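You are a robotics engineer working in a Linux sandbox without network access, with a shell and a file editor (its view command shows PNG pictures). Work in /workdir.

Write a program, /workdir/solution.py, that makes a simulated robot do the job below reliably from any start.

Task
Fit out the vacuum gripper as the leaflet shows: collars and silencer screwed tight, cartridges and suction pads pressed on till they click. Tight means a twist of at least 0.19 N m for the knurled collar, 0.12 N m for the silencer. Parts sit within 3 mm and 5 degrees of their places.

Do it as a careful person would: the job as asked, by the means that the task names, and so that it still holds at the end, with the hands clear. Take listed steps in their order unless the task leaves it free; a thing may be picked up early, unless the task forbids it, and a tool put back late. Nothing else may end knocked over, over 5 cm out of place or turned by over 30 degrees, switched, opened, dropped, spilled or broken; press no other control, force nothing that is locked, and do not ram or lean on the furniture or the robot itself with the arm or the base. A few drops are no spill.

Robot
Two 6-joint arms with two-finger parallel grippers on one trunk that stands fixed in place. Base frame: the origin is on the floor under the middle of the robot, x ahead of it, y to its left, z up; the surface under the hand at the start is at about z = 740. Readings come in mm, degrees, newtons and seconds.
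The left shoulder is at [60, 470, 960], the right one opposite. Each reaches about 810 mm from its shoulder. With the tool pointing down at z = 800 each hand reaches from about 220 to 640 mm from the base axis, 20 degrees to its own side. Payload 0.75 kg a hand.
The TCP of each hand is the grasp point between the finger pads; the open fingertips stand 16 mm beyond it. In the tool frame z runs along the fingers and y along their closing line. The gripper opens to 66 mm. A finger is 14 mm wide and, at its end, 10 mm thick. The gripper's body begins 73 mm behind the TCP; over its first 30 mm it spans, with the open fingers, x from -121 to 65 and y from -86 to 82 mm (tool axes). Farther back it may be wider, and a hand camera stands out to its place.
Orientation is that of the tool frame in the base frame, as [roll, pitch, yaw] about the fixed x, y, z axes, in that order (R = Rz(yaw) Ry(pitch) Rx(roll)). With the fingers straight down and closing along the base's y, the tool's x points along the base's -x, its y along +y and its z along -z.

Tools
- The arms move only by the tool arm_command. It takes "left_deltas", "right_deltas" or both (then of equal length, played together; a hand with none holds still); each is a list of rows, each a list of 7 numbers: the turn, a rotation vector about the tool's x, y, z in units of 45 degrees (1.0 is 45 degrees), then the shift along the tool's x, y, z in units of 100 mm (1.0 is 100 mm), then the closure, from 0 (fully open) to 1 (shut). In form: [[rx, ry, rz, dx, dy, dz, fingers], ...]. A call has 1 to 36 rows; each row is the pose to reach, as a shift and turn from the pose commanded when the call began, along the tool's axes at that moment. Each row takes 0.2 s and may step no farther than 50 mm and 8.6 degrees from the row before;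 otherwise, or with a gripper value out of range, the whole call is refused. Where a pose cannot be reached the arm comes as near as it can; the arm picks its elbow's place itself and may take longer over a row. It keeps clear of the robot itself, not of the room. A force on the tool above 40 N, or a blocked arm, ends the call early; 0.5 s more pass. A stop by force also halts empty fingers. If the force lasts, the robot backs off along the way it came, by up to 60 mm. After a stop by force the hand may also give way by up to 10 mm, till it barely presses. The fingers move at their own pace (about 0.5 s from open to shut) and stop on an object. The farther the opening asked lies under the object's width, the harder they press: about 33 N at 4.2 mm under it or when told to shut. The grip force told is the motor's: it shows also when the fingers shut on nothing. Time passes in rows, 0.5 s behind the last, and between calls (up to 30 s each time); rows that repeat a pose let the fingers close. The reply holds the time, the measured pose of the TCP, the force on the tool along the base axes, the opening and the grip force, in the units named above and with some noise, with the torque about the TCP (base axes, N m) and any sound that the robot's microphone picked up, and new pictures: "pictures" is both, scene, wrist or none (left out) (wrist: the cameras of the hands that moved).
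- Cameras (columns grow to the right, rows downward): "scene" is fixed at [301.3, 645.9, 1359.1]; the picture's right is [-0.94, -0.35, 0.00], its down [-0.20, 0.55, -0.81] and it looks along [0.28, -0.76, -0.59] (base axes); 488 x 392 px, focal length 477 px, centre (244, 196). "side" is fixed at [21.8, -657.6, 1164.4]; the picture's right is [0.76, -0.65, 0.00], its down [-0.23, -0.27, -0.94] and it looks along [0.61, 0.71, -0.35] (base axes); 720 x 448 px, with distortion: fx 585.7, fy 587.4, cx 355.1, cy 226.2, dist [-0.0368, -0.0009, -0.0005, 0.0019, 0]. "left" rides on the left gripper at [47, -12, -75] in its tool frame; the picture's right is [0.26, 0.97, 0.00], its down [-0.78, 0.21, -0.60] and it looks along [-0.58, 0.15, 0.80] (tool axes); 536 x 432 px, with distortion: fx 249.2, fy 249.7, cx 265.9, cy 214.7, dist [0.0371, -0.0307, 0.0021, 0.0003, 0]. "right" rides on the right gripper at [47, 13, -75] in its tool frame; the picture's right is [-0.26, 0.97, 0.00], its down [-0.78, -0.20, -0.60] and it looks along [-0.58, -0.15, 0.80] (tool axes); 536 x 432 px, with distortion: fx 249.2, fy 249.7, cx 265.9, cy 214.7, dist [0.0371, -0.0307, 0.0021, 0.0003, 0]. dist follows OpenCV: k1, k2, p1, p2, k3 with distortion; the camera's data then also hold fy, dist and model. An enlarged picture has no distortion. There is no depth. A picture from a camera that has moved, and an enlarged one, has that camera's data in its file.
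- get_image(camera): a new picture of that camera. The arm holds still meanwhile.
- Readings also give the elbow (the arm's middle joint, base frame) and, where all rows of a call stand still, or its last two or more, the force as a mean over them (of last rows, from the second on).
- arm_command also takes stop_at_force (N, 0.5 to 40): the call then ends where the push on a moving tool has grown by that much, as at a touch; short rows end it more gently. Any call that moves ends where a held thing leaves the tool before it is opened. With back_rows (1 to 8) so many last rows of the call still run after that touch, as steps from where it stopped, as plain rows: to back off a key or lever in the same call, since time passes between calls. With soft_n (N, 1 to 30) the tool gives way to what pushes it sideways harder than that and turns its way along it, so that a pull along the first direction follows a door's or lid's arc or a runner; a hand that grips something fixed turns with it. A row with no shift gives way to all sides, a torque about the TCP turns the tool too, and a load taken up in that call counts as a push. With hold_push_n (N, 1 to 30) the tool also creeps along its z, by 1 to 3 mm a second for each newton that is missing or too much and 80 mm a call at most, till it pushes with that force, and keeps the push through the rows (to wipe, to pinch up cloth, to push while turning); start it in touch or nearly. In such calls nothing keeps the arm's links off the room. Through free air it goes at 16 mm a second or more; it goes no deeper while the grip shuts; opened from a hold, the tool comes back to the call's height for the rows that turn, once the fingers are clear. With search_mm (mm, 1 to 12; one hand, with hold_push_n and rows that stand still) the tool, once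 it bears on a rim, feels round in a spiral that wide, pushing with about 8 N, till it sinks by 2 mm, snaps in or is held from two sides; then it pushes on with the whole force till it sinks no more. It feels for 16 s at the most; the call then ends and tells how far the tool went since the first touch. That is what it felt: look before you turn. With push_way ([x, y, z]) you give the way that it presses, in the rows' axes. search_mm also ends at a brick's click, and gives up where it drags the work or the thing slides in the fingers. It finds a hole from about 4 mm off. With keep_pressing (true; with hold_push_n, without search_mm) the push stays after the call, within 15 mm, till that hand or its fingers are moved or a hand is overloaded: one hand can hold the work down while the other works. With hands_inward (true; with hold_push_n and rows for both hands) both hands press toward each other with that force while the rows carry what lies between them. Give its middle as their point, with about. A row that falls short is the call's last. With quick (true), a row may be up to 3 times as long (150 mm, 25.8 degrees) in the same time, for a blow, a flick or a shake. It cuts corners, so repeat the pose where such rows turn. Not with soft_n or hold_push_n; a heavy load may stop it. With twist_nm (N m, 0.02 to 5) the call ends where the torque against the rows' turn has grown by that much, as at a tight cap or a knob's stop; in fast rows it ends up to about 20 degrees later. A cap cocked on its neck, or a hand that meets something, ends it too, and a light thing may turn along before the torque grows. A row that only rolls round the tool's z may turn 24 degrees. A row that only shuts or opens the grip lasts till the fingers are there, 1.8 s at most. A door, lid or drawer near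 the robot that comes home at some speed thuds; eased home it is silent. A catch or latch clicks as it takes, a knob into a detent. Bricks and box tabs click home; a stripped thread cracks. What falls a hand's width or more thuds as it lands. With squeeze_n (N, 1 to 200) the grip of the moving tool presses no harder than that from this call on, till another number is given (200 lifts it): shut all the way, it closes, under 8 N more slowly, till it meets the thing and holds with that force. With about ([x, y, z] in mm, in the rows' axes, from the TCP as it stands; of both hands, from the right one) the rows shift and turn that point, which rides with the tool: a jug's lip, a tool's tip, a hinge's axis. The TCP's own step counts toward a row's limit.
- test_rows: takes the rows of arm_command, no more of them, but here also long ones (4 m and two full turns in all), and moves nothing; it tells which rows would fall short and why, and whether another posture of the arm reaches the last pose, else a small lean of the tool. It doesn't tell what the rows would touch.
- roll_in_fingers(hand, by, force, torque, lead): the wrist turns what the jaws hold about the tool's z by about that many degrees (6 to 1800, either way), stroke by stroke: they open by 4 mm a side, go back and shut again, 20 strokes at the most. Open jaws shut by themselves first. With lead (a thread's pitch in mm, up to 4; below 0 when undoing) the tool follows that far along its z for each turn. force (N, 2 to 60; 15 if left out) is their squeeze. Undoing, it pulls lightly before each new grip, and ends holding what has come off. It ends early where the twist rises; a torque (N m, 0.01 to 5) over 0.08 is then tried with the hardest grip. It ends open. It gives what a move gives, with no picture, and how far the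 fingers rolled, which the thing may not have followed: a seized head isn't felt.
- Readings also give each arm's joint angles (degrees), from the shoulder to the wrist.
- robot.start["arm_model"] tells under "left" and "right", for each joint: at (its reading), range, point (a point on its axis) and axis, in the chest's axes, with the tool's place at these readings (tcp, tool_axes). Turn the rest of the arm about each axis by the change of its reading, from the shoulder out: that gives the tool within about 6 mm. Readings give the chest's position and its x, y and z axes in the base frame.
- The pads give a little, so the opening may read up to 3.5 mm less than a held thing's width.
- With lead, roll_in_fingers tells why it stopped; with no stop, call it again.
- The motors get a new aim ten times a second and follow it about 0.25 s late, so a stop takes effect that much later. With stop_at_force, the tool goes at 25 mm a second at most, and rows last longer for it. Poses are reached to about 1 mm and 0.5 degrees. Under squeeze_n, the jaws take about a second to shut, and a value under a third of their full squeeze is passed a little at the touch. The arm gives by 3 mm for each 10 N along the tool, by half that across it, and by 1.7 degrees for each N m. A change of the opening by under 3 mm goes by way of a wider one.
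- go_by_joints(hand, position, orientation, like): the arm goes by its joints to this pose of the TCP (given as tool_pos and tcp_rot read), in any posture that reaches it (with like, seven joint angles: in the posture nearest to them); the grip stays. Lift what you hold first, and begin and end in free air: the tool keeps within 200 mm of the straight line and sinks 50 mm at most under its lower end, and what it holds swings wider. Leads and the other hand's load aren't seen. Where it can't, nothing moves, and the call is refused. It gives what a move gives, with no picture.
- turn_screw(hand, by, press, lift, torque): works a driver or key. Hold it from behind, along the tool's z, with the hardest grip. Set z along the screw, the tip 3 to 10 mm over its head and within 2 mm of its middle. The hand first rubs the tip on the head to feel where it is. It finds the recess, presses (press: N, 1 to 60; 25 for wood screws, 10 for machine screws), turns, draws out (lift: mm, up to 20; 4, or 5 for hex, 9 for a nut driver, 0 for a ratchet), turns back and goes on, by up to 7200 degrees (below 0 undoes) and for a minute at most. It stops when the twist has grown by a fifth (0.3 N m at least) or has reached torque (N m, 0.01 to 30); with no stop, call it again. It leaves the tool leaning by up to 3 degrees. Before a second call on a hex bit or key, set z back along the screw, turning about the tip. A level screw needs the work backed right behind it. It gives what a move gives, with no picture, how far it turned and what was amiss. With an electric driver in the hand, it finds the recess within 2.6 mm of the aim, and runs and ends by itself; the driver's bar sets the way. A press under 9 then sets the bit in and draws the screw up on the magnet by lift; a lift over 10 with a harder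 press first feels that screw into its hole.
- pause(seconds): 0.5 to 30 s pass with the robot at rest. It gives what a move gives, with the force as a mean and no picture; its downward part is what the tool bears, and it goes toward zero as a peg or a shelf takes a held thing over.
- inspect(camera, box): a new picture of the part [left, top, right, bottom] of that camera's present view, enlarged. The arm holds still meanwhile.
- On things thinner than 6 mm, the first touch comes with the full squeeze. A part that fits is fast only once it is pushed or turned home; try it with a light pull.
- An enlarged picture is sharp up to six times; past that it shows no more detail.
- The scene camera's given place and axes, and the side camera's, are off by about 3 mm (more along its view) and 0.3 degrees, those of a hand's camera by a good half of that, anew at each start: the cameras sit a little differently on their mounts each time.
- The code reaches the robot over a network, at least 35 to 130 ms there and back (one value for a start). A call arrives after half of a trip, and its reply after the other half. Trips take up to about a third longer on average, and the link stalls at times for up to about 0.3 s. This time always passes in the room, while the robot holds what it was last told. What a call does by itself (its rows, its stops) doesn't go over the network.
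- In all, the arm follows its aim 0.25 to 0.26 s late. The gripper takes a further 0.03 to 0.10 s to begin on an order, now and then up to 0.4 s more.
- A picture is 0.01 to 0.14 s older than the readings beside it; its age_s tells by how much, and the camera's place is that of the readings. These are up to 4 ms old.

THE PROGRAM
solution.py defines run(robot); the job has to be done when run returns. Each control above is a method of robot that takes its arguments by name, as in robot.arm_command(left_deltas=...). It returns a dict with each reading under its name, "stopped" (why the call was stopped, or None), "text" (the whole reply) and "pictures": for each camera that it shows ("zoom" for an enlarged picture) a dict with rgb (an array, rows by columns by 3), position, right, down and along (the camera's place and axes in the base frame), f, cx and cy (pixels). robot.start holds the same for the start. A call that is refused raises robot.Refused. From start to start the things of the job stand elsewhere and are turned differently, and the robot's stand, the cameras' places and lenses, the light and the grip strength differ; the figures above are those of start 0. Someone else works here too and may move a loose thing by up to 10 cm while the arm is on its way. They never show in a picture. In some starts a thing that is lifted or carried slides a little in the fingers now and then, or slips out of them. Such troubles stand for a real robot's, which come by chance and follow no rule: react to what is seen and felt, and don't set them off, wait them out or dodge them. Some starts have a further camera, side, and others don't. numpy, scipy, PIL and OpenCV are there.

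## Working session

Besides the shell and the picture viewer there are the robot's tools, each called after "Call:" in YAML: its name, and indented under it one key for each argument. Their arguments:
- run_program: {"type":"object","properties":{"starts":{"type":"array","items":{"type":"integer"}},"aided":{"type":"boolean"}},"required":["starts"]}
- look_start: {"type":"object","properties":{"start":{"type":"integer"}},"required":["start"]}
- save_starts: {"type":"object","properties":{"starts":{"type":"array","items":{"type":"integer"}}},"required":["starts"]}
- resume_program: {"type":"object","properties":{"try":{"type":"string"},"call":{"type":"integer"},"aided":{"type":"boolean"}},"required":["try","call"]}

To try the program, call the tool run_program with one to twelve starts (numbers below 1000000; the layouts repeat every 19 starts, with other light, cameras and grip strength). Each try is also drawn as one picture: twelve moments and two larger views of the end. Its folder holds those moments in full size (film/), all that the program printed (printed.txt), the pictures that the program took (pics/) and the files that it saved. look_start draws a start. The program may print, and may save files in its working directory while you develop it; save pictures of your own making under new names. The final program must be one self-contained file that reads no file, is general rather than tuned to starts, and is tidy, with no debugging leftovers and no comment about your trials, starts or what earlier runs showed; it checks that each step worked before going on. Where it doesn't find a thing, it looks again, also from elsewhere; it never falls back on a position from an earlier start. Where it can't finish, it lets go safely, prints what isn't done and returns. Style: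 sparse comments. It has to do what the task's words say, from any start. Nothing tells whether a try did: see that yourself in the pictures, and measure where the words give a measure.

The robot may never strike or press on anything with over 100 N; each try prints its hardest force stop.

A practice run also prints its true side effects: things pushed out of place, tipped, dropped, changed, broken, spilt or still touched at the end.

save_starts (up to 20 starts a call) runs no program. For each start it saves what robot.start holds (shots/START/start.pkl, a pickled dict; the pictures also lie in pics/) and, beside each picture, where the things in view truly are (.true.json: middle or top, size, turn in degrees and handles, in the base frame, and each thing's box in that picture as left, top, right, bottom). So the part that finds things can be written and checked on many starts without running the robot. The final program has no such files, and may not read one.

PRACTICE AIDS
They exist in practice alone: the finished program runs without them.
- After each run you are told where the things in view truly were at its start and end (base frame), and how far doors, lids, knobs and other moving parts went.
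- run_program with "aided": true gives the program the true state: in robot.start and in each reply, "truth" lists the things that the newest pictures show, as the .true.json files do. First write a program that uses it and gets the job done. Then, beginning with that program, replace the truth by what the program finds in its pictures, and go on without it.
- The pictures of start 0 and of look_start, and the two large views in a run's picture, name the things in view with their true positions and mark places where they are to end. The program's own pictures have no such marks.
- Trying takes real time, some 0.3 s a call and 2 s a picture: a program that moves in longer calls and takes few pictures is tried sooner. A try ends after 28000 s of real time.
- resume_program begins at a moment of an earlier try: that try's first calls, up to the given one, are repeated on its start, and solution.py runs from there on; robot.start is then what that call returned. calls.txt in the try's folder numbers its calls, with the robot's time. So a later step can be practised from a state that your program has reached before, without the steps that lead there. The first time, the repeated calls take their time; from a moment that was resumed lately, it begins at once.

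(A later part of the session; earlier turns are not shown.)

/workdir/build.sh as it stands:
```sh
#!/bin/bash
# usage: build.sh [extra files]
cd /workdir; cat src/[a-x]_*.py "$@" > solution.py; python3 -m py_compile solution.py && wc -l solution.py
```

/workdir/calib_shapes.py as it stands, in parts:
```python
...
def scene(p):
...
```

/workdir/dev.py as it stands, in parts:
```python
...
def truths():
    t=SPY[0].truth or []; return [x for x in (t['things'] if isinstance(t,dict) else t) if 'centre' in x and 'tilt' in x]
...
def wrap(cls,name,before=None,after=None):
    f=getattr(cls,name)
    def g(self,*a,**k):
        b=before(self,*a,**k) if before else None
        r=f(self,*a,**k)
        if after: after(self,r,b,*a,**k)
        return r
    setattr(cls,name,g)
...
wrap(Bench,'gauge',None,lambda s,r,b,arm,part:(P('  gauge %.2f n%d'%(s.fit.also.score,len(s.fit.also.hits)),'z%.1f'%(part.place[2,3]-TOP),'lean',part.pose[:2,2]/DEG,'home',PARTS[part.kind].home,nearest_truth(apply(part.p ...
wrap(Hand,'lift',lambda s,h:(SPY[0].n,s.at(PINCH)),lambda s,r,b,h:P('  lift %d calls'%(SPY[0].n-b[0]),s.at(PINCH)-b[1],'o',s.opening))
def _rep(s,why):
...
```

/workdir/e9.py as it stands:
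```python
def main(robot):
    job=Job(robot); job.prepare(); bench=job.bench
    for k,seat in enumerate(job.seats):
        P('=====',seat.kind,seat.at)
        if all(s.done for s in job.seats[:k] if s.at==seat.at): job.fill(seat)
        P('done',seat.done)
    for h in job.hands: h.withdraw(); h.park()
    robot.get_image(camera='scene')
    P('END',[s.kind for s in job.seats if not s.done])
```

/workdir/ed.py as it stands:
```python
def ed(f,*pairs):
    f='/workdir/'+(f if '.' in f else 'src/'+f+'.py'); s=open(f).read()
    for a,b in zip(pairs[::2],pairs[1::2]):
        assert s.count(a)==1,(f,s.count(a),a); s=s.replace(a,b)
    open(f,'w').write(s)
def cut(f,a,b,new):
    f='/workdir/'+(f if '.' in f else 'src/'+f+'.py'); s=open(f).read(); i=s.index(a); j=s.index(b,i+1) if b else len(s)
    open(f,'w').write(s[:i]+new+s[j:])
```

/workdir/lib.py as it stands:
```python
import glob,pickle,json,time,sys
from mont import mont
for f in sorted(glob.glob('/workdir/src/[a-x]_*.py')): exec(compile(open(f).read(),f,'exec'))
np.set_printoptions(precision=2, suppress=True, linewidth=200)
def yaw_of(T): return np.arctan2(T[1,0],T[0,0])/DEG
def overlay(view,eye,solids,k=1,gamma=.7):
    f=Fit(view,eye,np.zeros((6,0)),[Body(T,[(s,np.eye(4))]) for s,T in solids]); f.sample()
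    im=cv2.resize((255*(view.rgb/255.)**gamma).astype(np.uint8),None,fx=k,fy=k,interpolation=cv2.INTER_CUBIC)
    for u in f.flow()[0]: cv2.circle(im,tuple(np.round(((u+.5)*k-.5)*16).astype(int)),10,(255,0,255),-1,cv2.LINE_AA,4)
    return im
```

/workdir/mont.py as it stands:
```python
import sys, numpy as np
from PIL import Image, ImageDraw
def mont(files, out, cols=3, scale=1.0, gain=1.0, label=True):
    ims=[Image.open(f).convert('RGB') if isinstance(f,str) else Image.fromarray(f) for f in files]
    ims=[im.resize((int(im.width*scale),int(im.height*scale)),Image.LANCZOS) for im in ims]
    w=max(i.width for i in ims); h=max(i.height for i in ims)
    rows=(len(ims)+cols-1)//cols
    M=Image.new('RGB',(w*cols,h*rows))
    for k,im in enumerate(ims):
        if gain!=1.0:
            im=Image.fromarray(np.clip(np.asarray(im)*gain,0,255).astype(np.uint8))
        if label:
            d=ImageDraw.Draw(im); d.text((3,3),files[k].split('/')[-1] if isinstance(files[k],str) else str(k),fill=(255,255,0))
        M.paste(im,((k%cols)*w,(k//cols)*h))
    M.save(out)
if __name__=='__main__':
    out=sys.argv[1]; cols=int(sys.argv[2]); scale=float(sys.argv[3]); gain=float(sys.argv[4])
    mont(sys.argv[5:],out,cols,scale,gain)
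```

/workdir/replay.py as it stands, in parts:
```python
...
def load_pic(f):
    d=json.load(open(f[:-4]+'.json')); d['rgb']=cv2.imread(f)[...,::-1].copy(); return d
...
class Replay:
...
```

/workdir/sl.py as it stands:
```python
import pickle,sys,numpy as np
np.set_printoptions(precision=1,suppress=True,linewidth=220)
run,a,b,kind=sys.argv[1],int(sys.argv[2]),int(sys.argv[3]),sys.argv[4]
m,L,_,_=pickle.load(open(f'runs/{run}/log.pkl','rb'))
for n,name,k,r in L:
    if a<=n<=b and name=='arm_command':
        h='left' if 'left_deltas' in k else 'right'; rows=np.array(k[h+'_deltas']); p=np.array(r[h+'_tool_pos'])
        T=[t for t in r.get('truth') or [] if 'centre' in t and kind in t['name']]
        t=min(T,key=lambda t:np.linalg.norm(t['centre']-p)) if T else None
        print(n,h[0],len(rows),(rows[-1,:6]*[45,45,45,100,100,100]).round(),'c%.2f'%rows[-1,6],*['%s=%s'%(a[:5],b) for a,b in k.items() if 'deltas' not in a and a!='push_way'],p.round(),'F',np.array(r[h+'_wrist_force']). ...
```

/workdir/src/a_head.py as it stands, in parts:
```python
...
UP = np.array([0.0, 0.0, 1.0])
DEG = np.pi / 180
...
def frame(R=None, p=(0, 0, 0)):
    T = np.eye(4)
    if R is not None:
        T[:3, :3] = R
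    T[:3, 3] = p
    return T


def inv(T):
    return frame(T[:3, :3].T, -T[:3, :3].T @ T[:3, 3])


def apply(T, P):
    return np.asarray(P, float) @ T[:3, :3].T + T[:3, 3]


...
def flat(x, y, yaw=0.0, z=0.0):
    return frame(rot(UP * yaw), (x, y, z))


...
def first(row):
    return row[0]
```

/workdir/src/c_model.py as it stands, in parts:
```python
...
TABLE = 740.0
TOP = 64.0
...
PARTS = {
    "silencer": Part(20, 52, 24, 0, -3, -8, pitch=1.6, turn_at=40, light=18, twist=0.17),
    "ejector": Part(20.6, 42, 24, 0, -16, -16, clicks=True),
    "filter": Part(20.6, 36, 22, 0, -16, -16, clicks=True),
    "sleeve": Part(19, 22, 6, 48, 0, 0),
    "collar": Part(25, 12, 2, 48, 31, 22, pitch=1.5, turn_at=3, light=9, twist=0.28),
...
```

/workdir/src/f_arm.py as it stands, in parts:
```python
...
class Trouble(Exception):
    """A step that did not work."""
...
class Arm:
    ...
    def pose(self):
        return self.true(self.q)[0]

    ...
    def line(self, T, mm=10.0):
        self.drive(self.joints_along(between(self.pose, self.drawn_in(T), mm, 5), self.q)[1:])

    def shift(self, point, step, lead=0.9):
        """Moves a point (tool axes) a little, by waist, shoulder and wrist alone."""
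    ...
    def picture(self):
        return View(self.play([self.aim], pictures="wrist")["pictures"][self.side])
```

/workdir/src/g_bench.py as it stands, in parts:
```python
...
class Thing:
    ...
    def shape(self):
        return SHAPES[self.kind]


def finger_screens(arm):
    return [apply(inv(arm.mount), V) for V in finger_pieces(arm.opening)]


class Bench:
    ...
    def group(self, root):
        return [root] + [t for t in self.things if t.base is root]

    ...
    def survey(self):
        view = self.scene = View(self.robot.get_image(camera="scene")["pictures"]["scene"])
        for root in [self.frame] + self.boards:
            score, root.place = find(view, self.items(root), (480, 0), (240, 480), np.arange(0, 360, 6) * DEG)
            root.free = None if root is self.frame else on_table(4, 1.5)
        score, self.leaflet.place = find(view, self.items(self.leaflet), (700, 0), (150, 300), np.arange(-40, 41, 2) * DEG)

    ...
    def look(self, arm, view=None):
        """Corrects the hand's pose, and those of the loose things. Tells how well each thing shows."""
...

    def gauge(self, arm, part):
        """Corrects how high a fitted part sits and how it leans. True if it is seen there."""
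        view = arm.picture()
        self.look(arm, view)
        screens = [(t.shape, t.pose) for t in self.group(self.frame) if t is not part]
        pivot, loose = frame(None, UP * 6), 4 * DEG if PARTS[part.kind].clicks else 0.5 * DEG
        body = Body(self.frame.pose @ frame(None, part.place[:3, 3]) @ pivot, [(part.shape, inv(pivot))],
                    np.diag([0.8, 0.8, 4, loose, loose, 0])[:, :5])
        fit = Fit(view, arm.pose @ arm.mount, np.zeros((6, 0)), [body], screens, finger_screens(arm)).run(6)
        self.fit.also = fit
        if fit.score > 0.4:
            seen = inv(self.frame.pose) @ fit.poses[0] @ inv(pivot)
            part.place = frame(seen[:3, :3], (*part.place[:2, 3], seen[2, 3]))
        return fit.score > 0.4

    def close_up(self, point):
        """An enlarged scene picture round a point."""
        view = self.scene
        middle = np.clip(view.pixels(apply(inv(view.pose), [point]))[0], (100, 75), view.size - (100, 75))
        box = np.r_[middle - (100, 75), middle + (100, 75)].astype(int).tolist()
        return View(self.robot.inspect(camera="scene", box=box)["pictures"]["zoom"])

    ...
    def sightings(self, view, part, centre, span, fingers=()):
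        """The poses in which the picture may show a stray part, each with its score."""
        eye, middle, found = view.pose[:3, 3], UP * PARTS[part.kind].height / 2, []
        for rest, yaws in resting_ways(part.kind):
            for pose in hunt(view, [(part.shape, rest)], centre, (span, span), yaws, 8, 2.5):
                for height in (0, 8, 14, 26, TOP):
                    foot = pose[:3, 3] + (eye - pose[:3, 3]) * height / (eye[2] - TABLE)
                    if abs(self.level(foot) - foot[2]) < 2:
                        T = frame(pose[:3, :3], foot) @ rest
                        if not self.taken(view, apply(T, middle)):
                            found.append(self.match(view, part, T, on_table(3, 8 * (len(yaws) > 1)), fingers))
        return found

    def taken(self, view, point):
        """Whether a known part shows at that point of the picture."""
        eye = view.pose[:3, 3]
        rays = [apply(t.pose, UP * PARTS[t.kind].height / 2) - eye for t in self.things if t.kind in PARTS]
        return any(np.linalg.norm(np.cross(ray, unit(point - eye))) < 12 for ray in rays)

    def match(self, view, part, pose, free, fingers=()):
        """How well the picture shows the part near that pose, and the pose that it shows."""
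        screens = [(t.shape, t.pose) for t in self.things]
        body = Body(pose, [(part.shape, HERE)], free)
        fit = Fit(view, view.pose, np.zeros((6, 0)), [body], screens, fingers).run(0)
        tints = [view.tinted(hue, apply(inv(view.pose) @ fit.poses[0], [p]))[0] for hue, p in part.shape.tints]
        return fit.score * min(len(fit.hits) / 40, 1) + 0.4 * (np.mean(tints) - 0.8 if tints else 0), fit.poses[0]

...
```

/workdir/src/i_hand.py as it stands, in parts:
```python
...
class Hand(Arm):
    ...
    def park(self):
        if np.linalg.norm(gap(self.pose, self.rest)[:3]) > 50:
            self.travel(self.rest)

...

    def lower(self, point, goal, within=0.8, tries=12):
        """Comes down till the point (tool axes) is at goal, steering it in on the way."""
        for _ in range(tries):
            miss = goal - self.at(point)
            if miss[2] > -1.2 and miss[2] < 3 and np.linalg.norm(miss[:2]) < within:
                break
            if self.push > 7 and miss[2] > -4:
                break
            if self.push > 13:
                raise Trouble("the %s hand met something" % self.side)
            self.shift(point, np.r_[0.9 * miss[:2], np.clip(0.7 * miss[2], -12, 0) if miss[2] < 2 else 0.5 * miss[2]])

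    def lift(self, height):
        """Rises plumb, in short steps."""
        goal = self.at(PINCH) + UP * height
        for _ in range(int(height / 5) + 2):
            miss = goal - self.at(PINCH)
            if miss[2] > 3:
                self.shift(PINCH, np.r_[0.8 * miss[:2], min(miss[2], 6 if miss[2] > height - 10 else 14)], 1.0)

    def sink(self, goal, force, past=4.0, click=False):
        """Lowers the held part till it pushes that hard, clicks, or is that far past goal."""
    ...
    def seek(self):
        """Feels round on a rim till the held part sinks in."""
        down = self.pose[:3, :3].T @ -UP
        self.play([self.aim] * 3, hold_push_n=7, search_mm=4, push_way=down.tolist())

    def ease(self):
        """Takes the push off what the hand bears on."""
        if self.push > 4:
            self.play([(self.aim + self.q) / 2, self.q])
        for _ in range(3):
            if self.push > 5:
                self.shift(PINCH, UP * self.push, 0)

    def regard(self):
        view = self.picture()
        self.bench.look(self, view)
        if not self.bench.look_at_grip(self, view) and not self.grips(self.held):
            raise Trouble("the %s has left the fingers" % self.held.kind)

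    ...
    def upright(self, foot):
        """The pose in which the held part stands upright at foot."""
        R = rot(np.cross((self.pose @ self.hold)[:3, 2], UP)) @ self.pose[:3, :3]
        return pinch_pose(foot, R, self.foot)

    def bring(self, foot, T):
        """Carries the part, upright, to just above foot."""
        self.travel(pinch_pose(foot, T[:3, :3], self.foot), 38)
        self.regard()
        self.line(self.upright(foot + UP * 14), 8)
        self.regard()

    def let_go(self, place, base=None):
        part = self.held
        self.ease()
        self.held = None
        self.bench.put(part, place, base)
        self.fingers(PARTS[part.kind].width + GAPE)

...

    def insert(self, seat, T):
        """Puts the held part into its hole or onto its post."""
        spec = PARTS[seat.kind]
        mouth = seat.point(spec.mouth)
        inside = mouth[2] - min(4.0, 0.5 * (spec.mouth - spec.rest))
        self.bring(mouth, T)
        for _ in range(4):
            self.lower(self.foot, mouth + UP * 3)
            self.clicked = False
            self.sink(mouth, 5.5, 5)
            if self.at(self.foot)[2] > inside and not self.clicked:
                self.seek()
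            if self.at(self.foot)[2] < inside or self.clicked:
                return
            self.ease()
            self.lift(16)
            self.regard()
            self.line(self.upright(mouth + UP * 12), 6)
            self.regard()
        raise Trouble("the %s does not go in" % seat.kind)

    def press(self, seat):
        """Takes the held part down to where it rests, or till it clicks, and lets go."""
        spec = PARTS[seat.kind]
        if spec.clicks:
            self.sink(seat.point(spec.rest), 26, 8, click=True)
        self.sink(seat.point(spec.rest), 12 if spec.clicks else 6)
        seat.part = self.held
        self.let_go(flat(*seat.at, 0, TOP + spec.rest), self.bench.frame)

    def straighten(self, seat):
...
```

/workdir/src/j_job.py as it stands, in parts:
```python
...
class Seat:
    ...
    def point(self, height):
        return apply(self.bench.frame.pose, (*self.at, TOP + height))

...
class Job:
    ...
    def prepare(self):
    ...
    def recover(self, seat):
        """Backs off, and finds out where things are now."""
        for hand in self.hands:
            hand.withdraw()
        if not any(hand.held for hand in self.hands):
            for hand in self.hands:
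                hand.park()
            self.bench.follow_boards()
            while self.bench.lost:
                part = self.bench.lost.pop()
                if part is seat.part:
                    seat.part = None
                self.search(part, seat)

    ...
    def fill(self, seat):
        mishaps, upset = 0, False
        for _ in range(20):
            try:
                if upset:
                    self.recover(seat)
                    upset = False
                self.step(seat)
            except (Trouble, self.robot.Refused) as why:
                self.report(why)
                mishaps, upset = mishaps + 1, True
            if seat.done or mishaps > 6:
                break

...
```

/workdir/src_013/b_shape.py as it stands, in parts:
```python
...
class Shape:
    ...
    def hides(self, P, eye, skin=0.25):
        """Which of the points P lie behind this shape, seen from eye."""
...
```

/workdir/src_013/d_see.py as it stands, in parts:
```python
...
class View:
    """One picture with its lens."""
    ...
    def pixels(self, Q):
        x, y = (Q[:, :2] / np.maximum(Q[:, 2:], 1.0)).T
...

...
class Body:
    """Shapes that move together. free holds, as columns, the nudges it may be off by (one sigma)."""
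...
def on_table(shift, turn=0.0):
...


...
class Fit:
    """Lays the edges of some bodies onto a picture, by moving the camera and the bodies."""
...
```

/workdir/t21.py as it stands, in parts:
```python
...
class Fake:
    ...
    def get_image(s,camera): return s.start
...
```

```bash
cd /workdir; sed -n '/===== silencer/,/===== large/p' runs/018_start5/out.txt | grep -v " look " | cut -c1-220 | head -50; for s in 5 9; do sed -n '/===== large/,$p' runs/018_start$s/out.txt | grep -E "gauge|END|TROUB|sink|SEEK|snap" | sed -E 's/home.*yaw [-0-9.]+//' | cut -c1-100; done
```

```text
#14 t44 ===== silencer (0, 0)
#14 t44 route 0.3s right None
#17 t57 PICK right silencer [ 664.2 -247.5  758. ] tilt 27
#21 t62   lower 2 calls [-0.7  0.   2.4] F 1.4
#24 t65   lower 3 calls [ 0.5 -0.1  0.8] F 1.8
#25 t66   held o 18.5 [ 0.4  0.  -0.6]
#29 t70   lift 4 calls [-1.5 -0.4 20.4] o 18.5
#29 t70 INSERT silencer (0, 0) tilt 27
#31 t75   grip 0.58 n43 [-1.4 -0.1 -1. ] [-0.2 -0.8] o 18.4 true silencer [509.0, 22.0, 865.0] d[ 2.5 -0.1 -0.6] yaw 118.0 tilt 0
#33 t77   grip 0.56 n41 [-0.4 -0.1  0.1] [-0.2 -0.9] o 18.4 true silencer [509.0, 19.0, 839.0] d[ 2.4 -0.6 -0.5] yaw 116.0 tilt 0
#39 t83   lower 6 calls [ 0.6 -0.3  1.8] F -0.7
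#43 t87   sink 4 calls [ 0.9  0.8 -1.6] F 6.9
#43 t87   sink 0 calls [0.9 0.8 1.4] F 6.9
#47 t91   gauge 0.17 n64 z-3.0 lean [0. 0.] home -8 true silencer [603.0, 36.0, 750.0] d[ 94.8  15.8 -77. ] yaw 71.0 tilt 91
#47 t91 TROUBLE the silencer is not seen in its place ['deliver', 'check']
#52 t97   lift 3 calls [-0.4  0.  27.4] o 34.6
#55 t105 boards moved [array([-0.6, -0.6,  0.6]), array([ 1.1, -0.7,  0.1])]
#55 t105 SEARCH silencer [508.2  20.2 801. ]
#56 t105   sightings [(0.74, [564.0, 48.0, 750.0], 0), (0.65, [627.0, 27.0, 750.0], 0), (0.63, [469.0, -27.0, 750.0], 0), (0.55, [521.0, -2.0, 814.0], 0)]
#56 t105   found [564.   48.3 750. ] [ 0.9 -0.3  0. ] None [([603.0, 36.0, 750.0], 91)]
#56 t105 TROUBLE no way to bring a silencer ['fetch', 'route']
#59 t121 boards moved [array([ 0.,  0., -0.]), array([0., 0., 0.])]
#59 t121 TROUBLE no way to bring a silencer ['fetch', 'route']
#62 t138 boards moved [array([-0.,  0.,  0.]), array([ 0., -0., -0.])]
#62 t138 TROUBLE no way to bring a silencer ['fetch', 'route']
#65 t153 boards moved [array([ 0., -0.,  0.]), array([-0.,  0.,  0.])]
#65 t153 TROUBLE no way to bring a silencer ['fetch', 'route']
#68 t168 boards moved [array([-0., -0., -0.]), array([-0., -0., -0.])]
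#68 t168 TROUBLE no way to bring a silencer ['fetch', 'route']
#71 t184 boards moved [array([0., 0., 0.]), array([0., 0., 0.])]
#71 t184 TROUBLE no way to bring a silencer ['fetch', 'route']
#71 t184 done False
#71 t184 ===== large pad (50, 88)
#92 t230   sink 3 calls [ 1.3  2.1 -0.6] F 12.2
#119 t273   sink 4 calls [ 1.3 -0.6 -5.2] F 6.5
#124 t278 !! snap None
#124 t278   sink 5 calls [0.2 0.3 0.1] F 8.3
#125 t279   sink 1 calls [ 0.7  0.4 -0.3] F 14.9
#129 t284   gauge 0.73 n76 z35.7 lean [0.3 0.2]  tilt 1
#156 t324   sink 3 calls [ 0.9  0.8 -5.2] F 8.6
#160 t328 !! snap None
#160 t328   sink 4 calls [ 0.9 -0.2  1.1] F 6.9
#162 t330   sink 2 calls [0.6 0.5 0.2] F 12.1
#166 t335   gauge 0.79 n90 z35.8 lean [2.  2.6]  tilt 4
#182 t352   gauge 0.78 n89 z36.6 lean [-1.4  0.1]  tilt 1
#206 t383   sink 3 calls [ 0.3 -0.5 -5.8] F 5.2
#210 t387 !! snap None
#210 t387   sink 4 calls [1.1 1.  0.9] F 8.5
#212 t389   sink 2 calls [ 1.1  1.  -0.5] F 13.2
#216 t394   gauge 0.78 n76 z35.4 lean [1.2 2.6]  tilt 4
#240 t419   gauge 0.80 n73 z35.8 lean [-0.1 -0. ]  tilt 1
#248 t431 END [('large', 1), ('small', 1), ('small', 1), ('silen', 91)]
#137 t270   sink 2 calls [-0.3  0.8 -0.4] F 9.1
#164 t314   sink 4 calls [ 0.7 -0.3 -5.1] F 3.2
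#168 t318 !! snap None
#168 t318   sink 4 calls [ 0.4 -0.1  0.1] F 6.8
#169 t319   sink 1 calls [ 0.8 -0.4  0.7] F 12.3
#173 t323   gauge 0.88 n76 z35.7 lean [ 1.6 -1.2]  tilt 3
#199 t362   sink 4 calls [ 0.7  0.7 -5.5] F 6.4
#203 t366 !! snap None
#203 t366   sink 4 calls [0.4 0.9 0.5] F 8.8
#205 t368   sink 2 calls [0.4 0.9 0.4] F 12.8
#210 t373   gauge 0.72 n92 z35.7 lean [1.  1.5]  tilt 2
#240 t410   sink 3 calls [ 0.   2.  -5.1] F 5.7
#244 t414 !! snap None
#244 t414   sink 4 calls [-0.9  1.3 -0.4] F 8.2
#245 t415   sink 1 calls [-0.2  1.2 -0.4] F 14.4
#249 t419   gauge 0.73 n75 z35.8 lean [0.4 3.3]  tilt 3
#266 t438   gauge 0.70 n68 z35.3 lean [-0.2  0.4]  tilt 2
#274 t450 END [('large', 3), ('small', 2), ('small', 2)]
```

```bash
cd /workdir; python3 sl.py 018_start5 38 46 silencer | cut -c1-170; for s in 2 5 6 9; do grep -E "INSERT|sink|SET|SEEK" runs/017_start$s/out.txt | sed -E 's/^#[0-9]+ t[0-9]+ +//; s/SEEK.*/SEEK/; s/sink ([0-9]+) calls/\1/; s/INSERT (...).*tilt/\n\1/; s/SET.*/\nSET/' | tr '\n' ' ' | sed -E 's/ (sil|eje|fil|sle|col|lar|sma|SET)/\n\1/g' | grep -E "^ ?(sil|sle|col|eje|fil)" | tr -s ' ' | paste - - | cut -c1-200; done
```

```text
38 r 2 [ 0. -1.  0. -3. -3. -2.] c1.00 [506.  16. 844.] F [ 0.  1. -1.] o 18.5 g32 ([509, 20, 829], 116, 2)  
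39 r 2 [ 0. -0.  0. -2. -2. -1.] c1.00 [508.  16. 847.] F [-6. -5. -1.] o 18.4 g32 ([511, 20, 831], 117, 2)  
40 r 2 [ 0.  1.  0.  9. -1. 13.] c1.00 [509.  16. 845.] F [-2. -2.  5.] o 18.5 g33 ([512, 21, 830], 117, 2)  
41 r 2 [-0.  1.  0.  3. -0.  2.] c1.00 [509.  16. 845.] F [-3. -4.  5.] o 18.5 g33 ([512, 21, 830], 117, 2)  
42 r 2 [-0.  1. -0.  3.  1.  2.] c1.00 [509.  16. 844.] F [-3. -2.  5.] o 18.5 g33 ([512, 21, 830], 117, 2)  
43 r 2 [-0.  0.  0.  2.  0.  2.] c1.00 [508.  16. 845.] F [-5. -7.  7.] o 18.5 g33 ([512, 21, 830], 118, 2)  
44 r 2 [ -0.  -1.  -0. -10.   2. -11.] c1.00 [507.  15. 844.] F [-3. -4.  1.] o 18.5 g33 ([512, 19, 830], 118, 2)  
45 r 1 [0. 0. 0. 0. 0. 0.] c0.48 [508.  15. 844.] F [-1. -1.  1.] o 34.6 g0 ([506, 19, 828], 117, 15)  
46 r 6 [ -0.  -1.  -0. -29.   3. -52.] c0.48 [507.  15. 880.] F [ 3.  3. -4.] o 34.6 g0 ([603, 36, 750], 71, 91)  
sil 24 1 [ 0.5 -0.1 -1.5] F 14.7 SEEK 1 [ 0.6 0.5 -0.9] F 11.8 	eje 12 2 [ 1.4 0.3 -7.8] F 3.4 4 [1.5 0.2 0.1] F 12.3 
fil 21 3 [ 0.7 1.3 -5.6] F 3.9 6 [1.3 1.4 0.2] F 12.5 	sle 15 5 [ -0.9 0.6 -11.6] F 0.2 7 [-0.1 -0.4 0.8] F 9.1 
sle 0 3 [-0.3 -1.4 -6.7] F 2.6 6 [ 0. -0.4 -0.6] F 6.8 	sle 21 2 [ 0.9 -0. -5.3] F 2.1 5 [-0.5 -0.7 5.4] F 6.1 
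sle 30 4 [ 1.1 -0.5 -6.6] F 3.3 5 [ 2.8 -1.4 11. ] F 6.2 	col 15 2 [ 0.5 2. -10.8] F -1.5 2 [-0. -0.3 -0.4] F 10.2 
col 0 3 [-0.1 -0.2 -7.8] F 0.8 4 [-0.8 -0.8 -1.3] F 7.0 	col 21 2 [ 0.1 -1.1 -6.7] F 0.1 4 [ 0.5 0.3 -1.3] F 10.7 
col 30 1 [-0.9 -0.1 -7.1] F -1.1 2 [0.8 1. 0.5] F 8.0 	
sil 24 5 [ 1.3 1.7 -2.9] F 9.8 0 [1.3 1.7 0.1] F 9.8 	eje 12 5 [ 1. -0.9 -5.8] F 4.1 5 [ 1.3 -0.1 -0.5] F 11.6 
fil 15 3 [ 1.3 0.5 -6.4] F 5.8 5 [1.8 1. 0.5] F 12.3 	sle 15 2 [-0.5 0.4 -7.3] F -0.2 1 [ 0.8 -0.5 35.3] F 10.3 
sle 0 3 [-1. 1.1 -7.5] F 0.1 7 [-1.1 0.1 0.7] F 8.9 	sle 21 2 [-1. 0.1 -8.4] F -0.3 3 [ 0.4 -0.6 12.9] F 7.9 
sle 27 4 [ 1.5 -1.1 -0.7] F 5.6 SEEK 1 [-1.4 0.4 8.3] F 6.3 	col 15 2 [ 0.1 -0.1 -5.1] F 2.5 3 [ 1.1 -0.8 4.2] F 6.2 
col 0 3 [ 0.6 -0.6 -6.4] F 0.7 3 [-0.3 0.2 -0.3] F 6.4 	col 21 2 [-0.9 0.8 -8.7] F -0.1 3 [ 1. 0. -0.6] F 7.6 
col 30 2 [-0.2 1.1 -8.5] F 1.3 3 [ 0.3 -0. -0.6] F 6.9 	
sil 27 2 [-0.7 0. -3.1] F 9.8 0 [-0.7 0. -0.1] F 9.8 	eje 12 3 [ 1.2 -0.6 -5.6] F 5.2 4 [ 0.8 -0.7 1.1] F 12.2 
fil 18 2 [ 1.2 0.1 -5.9] F 5.4 5 [ 1.1 0.1 -1.4] F 14.5 	sle 15 2 [-0.8 0.6 -5. ] F -0.9 5 [-0.2 1. 6.3] F 6.1 
sle 9 2 [ 0. -0.3 -7.2] F 1.6 1 [ 0.6 -0.8 34.4] F 6.4 	sle 21 1 [-0.6 -1.2 -7.2] F -0.9 6 [ 0.5 -0.8 -0.1] F 9.8 
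sle 30 4 [ 1. -0.6 -5.7] F 2.0 12 [ 2.3 0.2 -3.3] F 7.1 	col 15 3 [-0. -0.1 -6. ] F 1.1 4 [-0. -0.1 -0.9] F 9.4 
col 0 2 [-0.1 0.1 -7.5] F 1.3 3 [-0.7 -0.7 -0.5] F 10.6 	col 24 2 [ 0.1 -0.9 -11.1] F -1.2 3 [-0.3 0.2 -2.3] F 6.4 
col 30 2 [ 0.6 -0.1 -6. ] F 0.9 4 [0.7 0.2 0.1] F 8.9 	
sil 27 5 [-0. -0.1 -2.9] F 13.3 0 [-0. -0.1 0.1] F 13.3 	eje 9 3 [ 1.4 -0.3 -7.9] F 2.6 4 [ 1.4 -0.4 -0.2] F 9.5 
fil 18 3 [-0.2 0.9 -4. ] F 5.6 SEEK 12 [ 6.6 6.9 -2.4] F 26.5 13 [ 5.8 6.6 -1.5] F 31.1 4 [0.1 0.8 1.4] F 11.8 	sle 15 3 [ -0.5 0.6 -10.2] F -0.7 1 [ 0.5 -0.2 33.3] F 6.6 
sle 0 2 [-1.4 1.7 -7. ] F 0.3 6 [-0.4 0.7 -0.5] F 7.5 	sle 21 2 [-0.5 -0.6 -7.8] F 0.0 7 [ 0.8 -0.5 -1. ] F 8.5 
sle 27 4 [ 1.1 -1.4 -7.5] F 4.1 2 [ 1.7 -2.2 31.9] F 7.0 	col 15 3 [ 0.4 0.4 -6.2] F 1.4 4 [ 0.5 -0.2 -1.5] F 8.4 
col 0 3 [-0.4 -0.5 -7.9] F 1.0 4 [-0.5 -0.3 -1.8] F 8.1 	col 21 3 [ 0.7 0.6 -7.4] F -0.1 4 [-0.4 0.8 -2.8] F 8.0 
col 27 2 [-0.3 0.1 -5.5] F 0.8 3 [-0.6 0.4 -0.7] F 6.1 	
```

```bash
cd /workdir; ls runs/018_start5/pics | sed -n 12,24p | tr '\n' ' '; python3 mont.py v/m.png 2 1 1 runs/018_start5/f0033.jpg $(ls runs/018_start5/pics/*zoom.png | head -1)
```

```text
005_left.png 007_right.json 007_right.png 010_right.json 010_right.png 012_right.json 012_right.png 017_left.json 017_left.png 019_left.json 019_left.png 024_right.json 024_right.png 
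```

View /workdir/v/m.png

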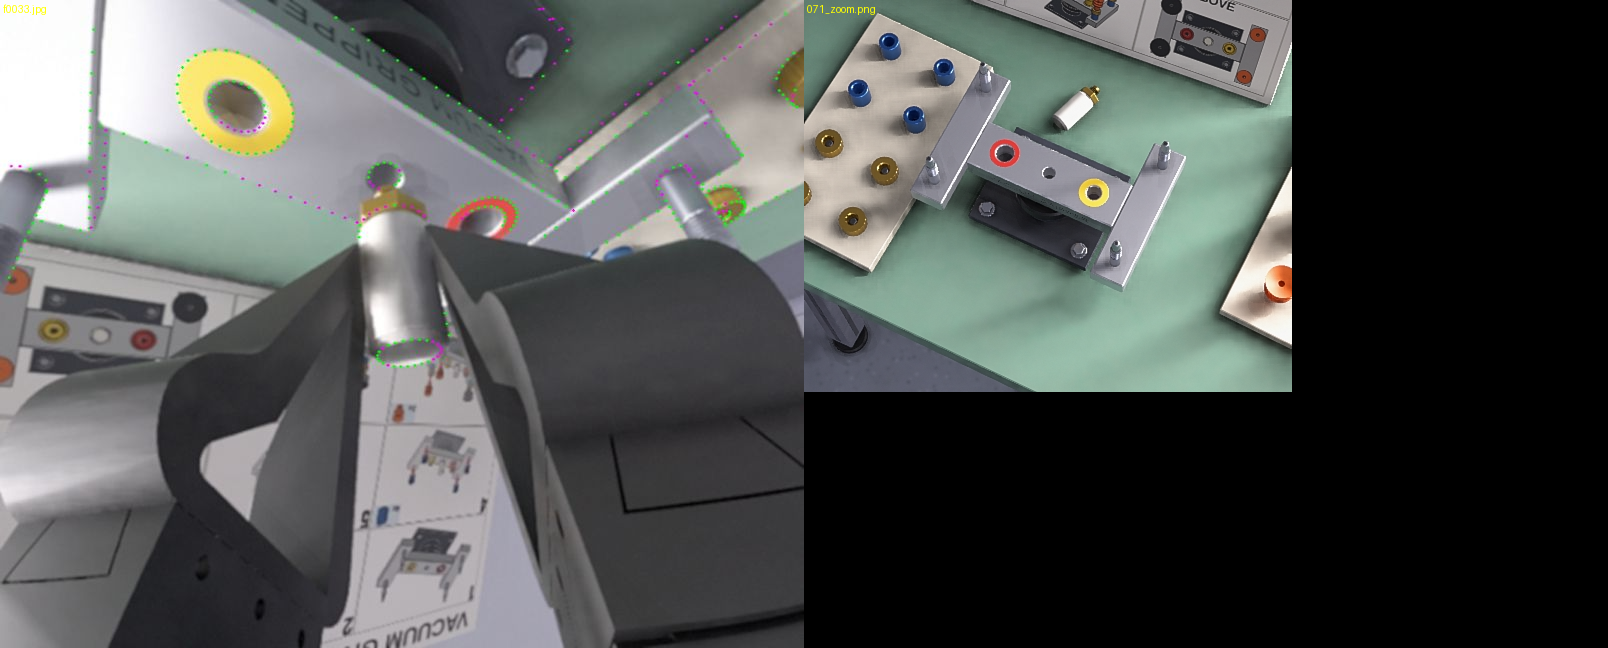

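```bash
cd /workdir; python3 - <<'E'
from ed import *
cut('i_hand','    def lower','    def lift','''    def lower(self, point, goal, within=0.8, tries=12, under=3.0):
        """Comes down till the point (tool axes) is at goal, or that little under it, steering it in on the way."""
        for _ in range(tries):
            miss = goal - self.at(point)
            if -1.2 < miss[2] < under and np.linalg.norm(miss[:2]) < within or self.push > 7 and miss[2] > -4:
                break
            if self.push > 13:
                raise Trouble("the %s hand met something" % self.side)
            dz = np.clip(0.7 * miss[2], -12, 0) if miss[2] < under - 1 else 0.5 * miss[2]
            self.shift(point, np.r_[0.9 * miss[:2], dz])

''')
cut('i_hand','    def insert','    def press','''    def entered(self, seat):
        """Whether the held part is in its hole or on its post. In doubt it looks."""
        spec = PARTS[seat.kind]
        mouth = seat.point(spec.mouth)
        off = self.at(self.foot) - mouth
        if self.clicked or off[2] < -5 and np.linalg.norm(off[:2]) < 2 and spec.mouth - spec.rest > 5:
            return True
        if off[2] > -1:
            return False
        self.ease()
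        self.regard()
        off = self.at(self.foot) - mouth
        return off[2] < -min(3.0, 0.6 * (spec.mouth - spec.rest)) and np.linalg.norm(off[:2]) < 2

    def insert(self, seat, T):
        """Starts the held part into its hole or onto its post."""
        mouth = seat.point(PARTS[seat.kind].mouth)
        self.bring(mouth, T)
        for _ in range(4):
            self.clicked = False
            self.lower(self.foot, mouth + UP * 3.5, under=np.inf)
            self.sink(mouth, 5.5, 5.5)
            if self.entered(seat):
                return
            self.seek()
            if self.entered(seat):
                return
            self.ease()
            self.lift(16)
            self.regard()
            self.line(self.upright(mouth + UP * 12), 6)
            self.regard()
        raise Trouble("the %s does not go in" % seat.kind)

''')
ed('i_hand','''        seat.part = self.held
        self.let_go(flat(*seat.at, 0, TOP + spec.rest), self.bench.frame)
''','''        seat.part = self.held
        self.let_go(flat(*seat.at, 0, max(self.at(self.foot)[2] - TABLE, TOP + spec.rest)), self.bench.frame)
''',"self.sink(seat.point(spec.rest), 12 if spec.clicks else 6)","self.sink(seat.point(spec.rest), 12 if spec.clicks else 7)")
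cut('g_bench','    def gauge','    def close_up','''    def gauge(self, arm, part):
        """Corrects how high a fitted part sits and how it leans. True if it is seen there."""
        spec, view = PARTS[part.kind], arm.picture()
        self.look(arm, view)
        screens = [(t.shape, t.pose) for t in self.group(self.frame) if t is not part]
        pivot, loose, fits = frame(None, UP * 6), (4 if spec.clicks else 0.5) * DEG, []
        for height in {part.place[2, 3], TOP + spec.rest, TOP + spec.home}:
            body = Body(self.frame.pose @ flat(*part.place[:2, 3], 0, height) @ pivot, [(part.shape, inv(pivot))],
                        np.diag([0.8, 0.8, 3, loose, loose, 0])[:, :5])
            fits.append(Fit(view, arm.pose @ arm.mount, np.zeros((6, 0)), [body], screens, finger_screens(arm)).run())
        fit = self.fit.also = max(fits, key=lambda fit: fit.score)
        if fit.score > 0.4:
            seen = inv(self.frame.pose) @ fit.poses[0] @ inv(pivot)
            part.place = frame(seen[:3, :3], (*part.place[:2, 3], seen[2, 3]))
        return fit.score > 0.4

''')
ed('g_bench','''        view = self.scene = View(self.robot.get_image(camera="scene")["pictures"]["scene"])
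        for root in''','''        view = self.scene = self.first_scene = View(self.robot.get_image(camera="scene")["pictures"]["scene"])
        for root in''',
'''                            found.append(self.match(view, part, T, on_table(3, 8 * (len(yaws) > 1)), fingers))
''','''                            score, T = self.match(view, part, T, on_table(3, 8 * (len(yaws) > 1)), fingers)
                            found.append((score - 0.4 * self.unchanged(part, T), T))
''',
'''    def taken(self''','''    def unchanged(self, part, pose):
        """The share of a part in that pose where the scene picture is still as it was at first."""
        view, spec = self.scene, PARTS[part.kind]
        P = apply(pose, [(x, y, u * spec.height) for x in (-4, 4) for y in (-4, 4) for u in (0.25, 0.45, 0.65, 0.85)])
        hidden = np.any([t.shape.hides(apply(inv(t.pose), P), apply(inv(t.pose), view.pose[:3, 3])) for t in self.things], 0)
        at = view.pixels(apply(inv(view.pose), P)).astype(np.float32)[None]
        change = view.tone - self.first_scene.tone
        change = np.linalg.norm(change - np.median(change, (0, 1)), axis=2)
        return np.mean((cv2.remap(change, at, None, cv2.INTER_LINEAR, borderValue=9)[0] < 1.2) & ~hidden)

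    def taken(self''')
ed('j_job','''        if not any(hand.held for hand in self.hands):
            for hand in self.hands:
                hand.park()''','''        if self.bench.lost:
            for hand in self.hands:
                hand.park()''',"mishaps > 6","mishaps > 7")
ed('dev.py',"wrap(Hand,'lift',","wrap(Hand,'entered',None,lambda s,r,b,seat:P('  entered',r,s.at(s.foot)-seat.point(PARTS[seat.kind].mouth)))\nwrap(Hand,'lift',")
ed('e9.py',"P('END',[s.kind for s in job.seats if not s.done])","P('END',[s.kind for s in job.seats if not s.done],[(t['name'][:5],t['tilt']) for t in truths() if t['tilt']>2])")
E
cat > t36.py <<'E'
from replay import *
run='018_start5'; job=Job(Replay(run)); job.prepare(); b=job.bench
part=[t for t in b.things if t.kind=='silencer'][0]; b.things.remove(part)
fs=sorted(glob.glob(f'runs/{run}/pics/*scene.png')); print(fs[:4])
b.scene=View(load_pic(fs[2])); z=View(load_pic(f'runs/{run}/pics/071_zoom.png'))
t=time.time(); r=b.sightings(z,part,np.array([508,20,740.]),160); print(time.time()-t)
for s,T in sorted(r,key=first)[::-1][:5]: print(round(s,2),apply(T,UP*26),T[:3,2],b.unchanged(part,T))
c=np.linalg.norm(b.scene.tone-b.first_scene.tone,axis=2); print(np.percentile(c,[50,90,99]))
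E
python3 t36.py; ./build.sh dev.py e9.py
```

```text
['runs/018_start5/pics/000_scene.png', 'runs/018_start5/pics/004_scene.png', 'runs/018_start5/pics/070_scene.png', 'runs/018_start5/pics/075_scene.png']
0.5710330009460449
0.71 [588.9   40.07 750.  ] [ 0.93 -0.36  0.  ] 0.0
0.65 [602.43  35.19 750.  ] [-0.95  0.3   0.  ] 0.0
0.51 [468.58 -52.82 750.  ] [-0.01 -1.    0.  ] 0.25
0.41 [543.   -22.03 758.  ] [ 0.01 -1.    0.  ] 0.25
0.35 [598.85  32.14 750.  ] [-0.68  0.73  0.  ] 0.0
[0.04 0.08 0.52]
1632 solution.py
```

```bash
cd /workdir && ls && wc -l src/*.py solution.py && cat build.sh && cat e9.py
```

```text
G.pkl
__pycache__
base0.py
build.sh
calib_shapes.py
dev.py
e0.py
e1.py
e10.py
e2.py
e3.py
e4.py
e5.py
e6.py
e7.py
e8.py
e9.py
ed.py
hp.pkl
kin0.py
lib.py
mont.py
o1.txt
o2.txt
par.pkl
par2.pkl
pics
replay.py
runs
shots
showlog.py
sl.py
so.sh
solution.py
src
src_013
start0
t1.py
t10.py
t11.py
t12.py
t13.py
t14.py
t15.py
t16.py
t17.py
t18.py
t19.py
t2.py
t20.py
t21.py
t22.py
t23.py
t24.py
t25.py
t26.py
t27.py
t28.py
t29.py
t3.py
t30.py
t31.py
t32.py
t33.py
t34.py
t35.py
t36.py
t4.py
t5.py
t6.py
t7.py
t8.py
t9.py
tools.py
v
    63 src/a_head.py
    92 src/b_shape.py
   164 src/c_model.py
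   220 src/d_see.py
    48 src/e_hunt.py
   214 src/f_arm.py
   193 src/g_bench.py
    94 src/h_plan.py
   244 src/i_hand.py
   216 src/j_job.py
  1632 solution.py
  3180 total
#!/bin/bash
# usage: build.sh [extra files]
cd /workdir; cat src/[a-x]_*.py "$@" > solution.py; python3 -m py_compile solution.py && wc -l solution.py
def main(robot):
    job=Job(robot); job.prepare(); bench=job.bench
    for k,seat in enumerate(job.seats):
        P('=====',seat.kind,seat.at)
        if all(s.done for s in job.seats[:k] if s.at==seat.at): job.fill(seat)
        P('done',seat.done)
    for h in job.hands: h.withdraw(); h.park()
    robot.get_image(camera='scene')
    P('END',[s.kind for s in job.seats if not s.done],[(t['name'][:5],t['tilt']) for t in truths() if t['tilt']>2])
```

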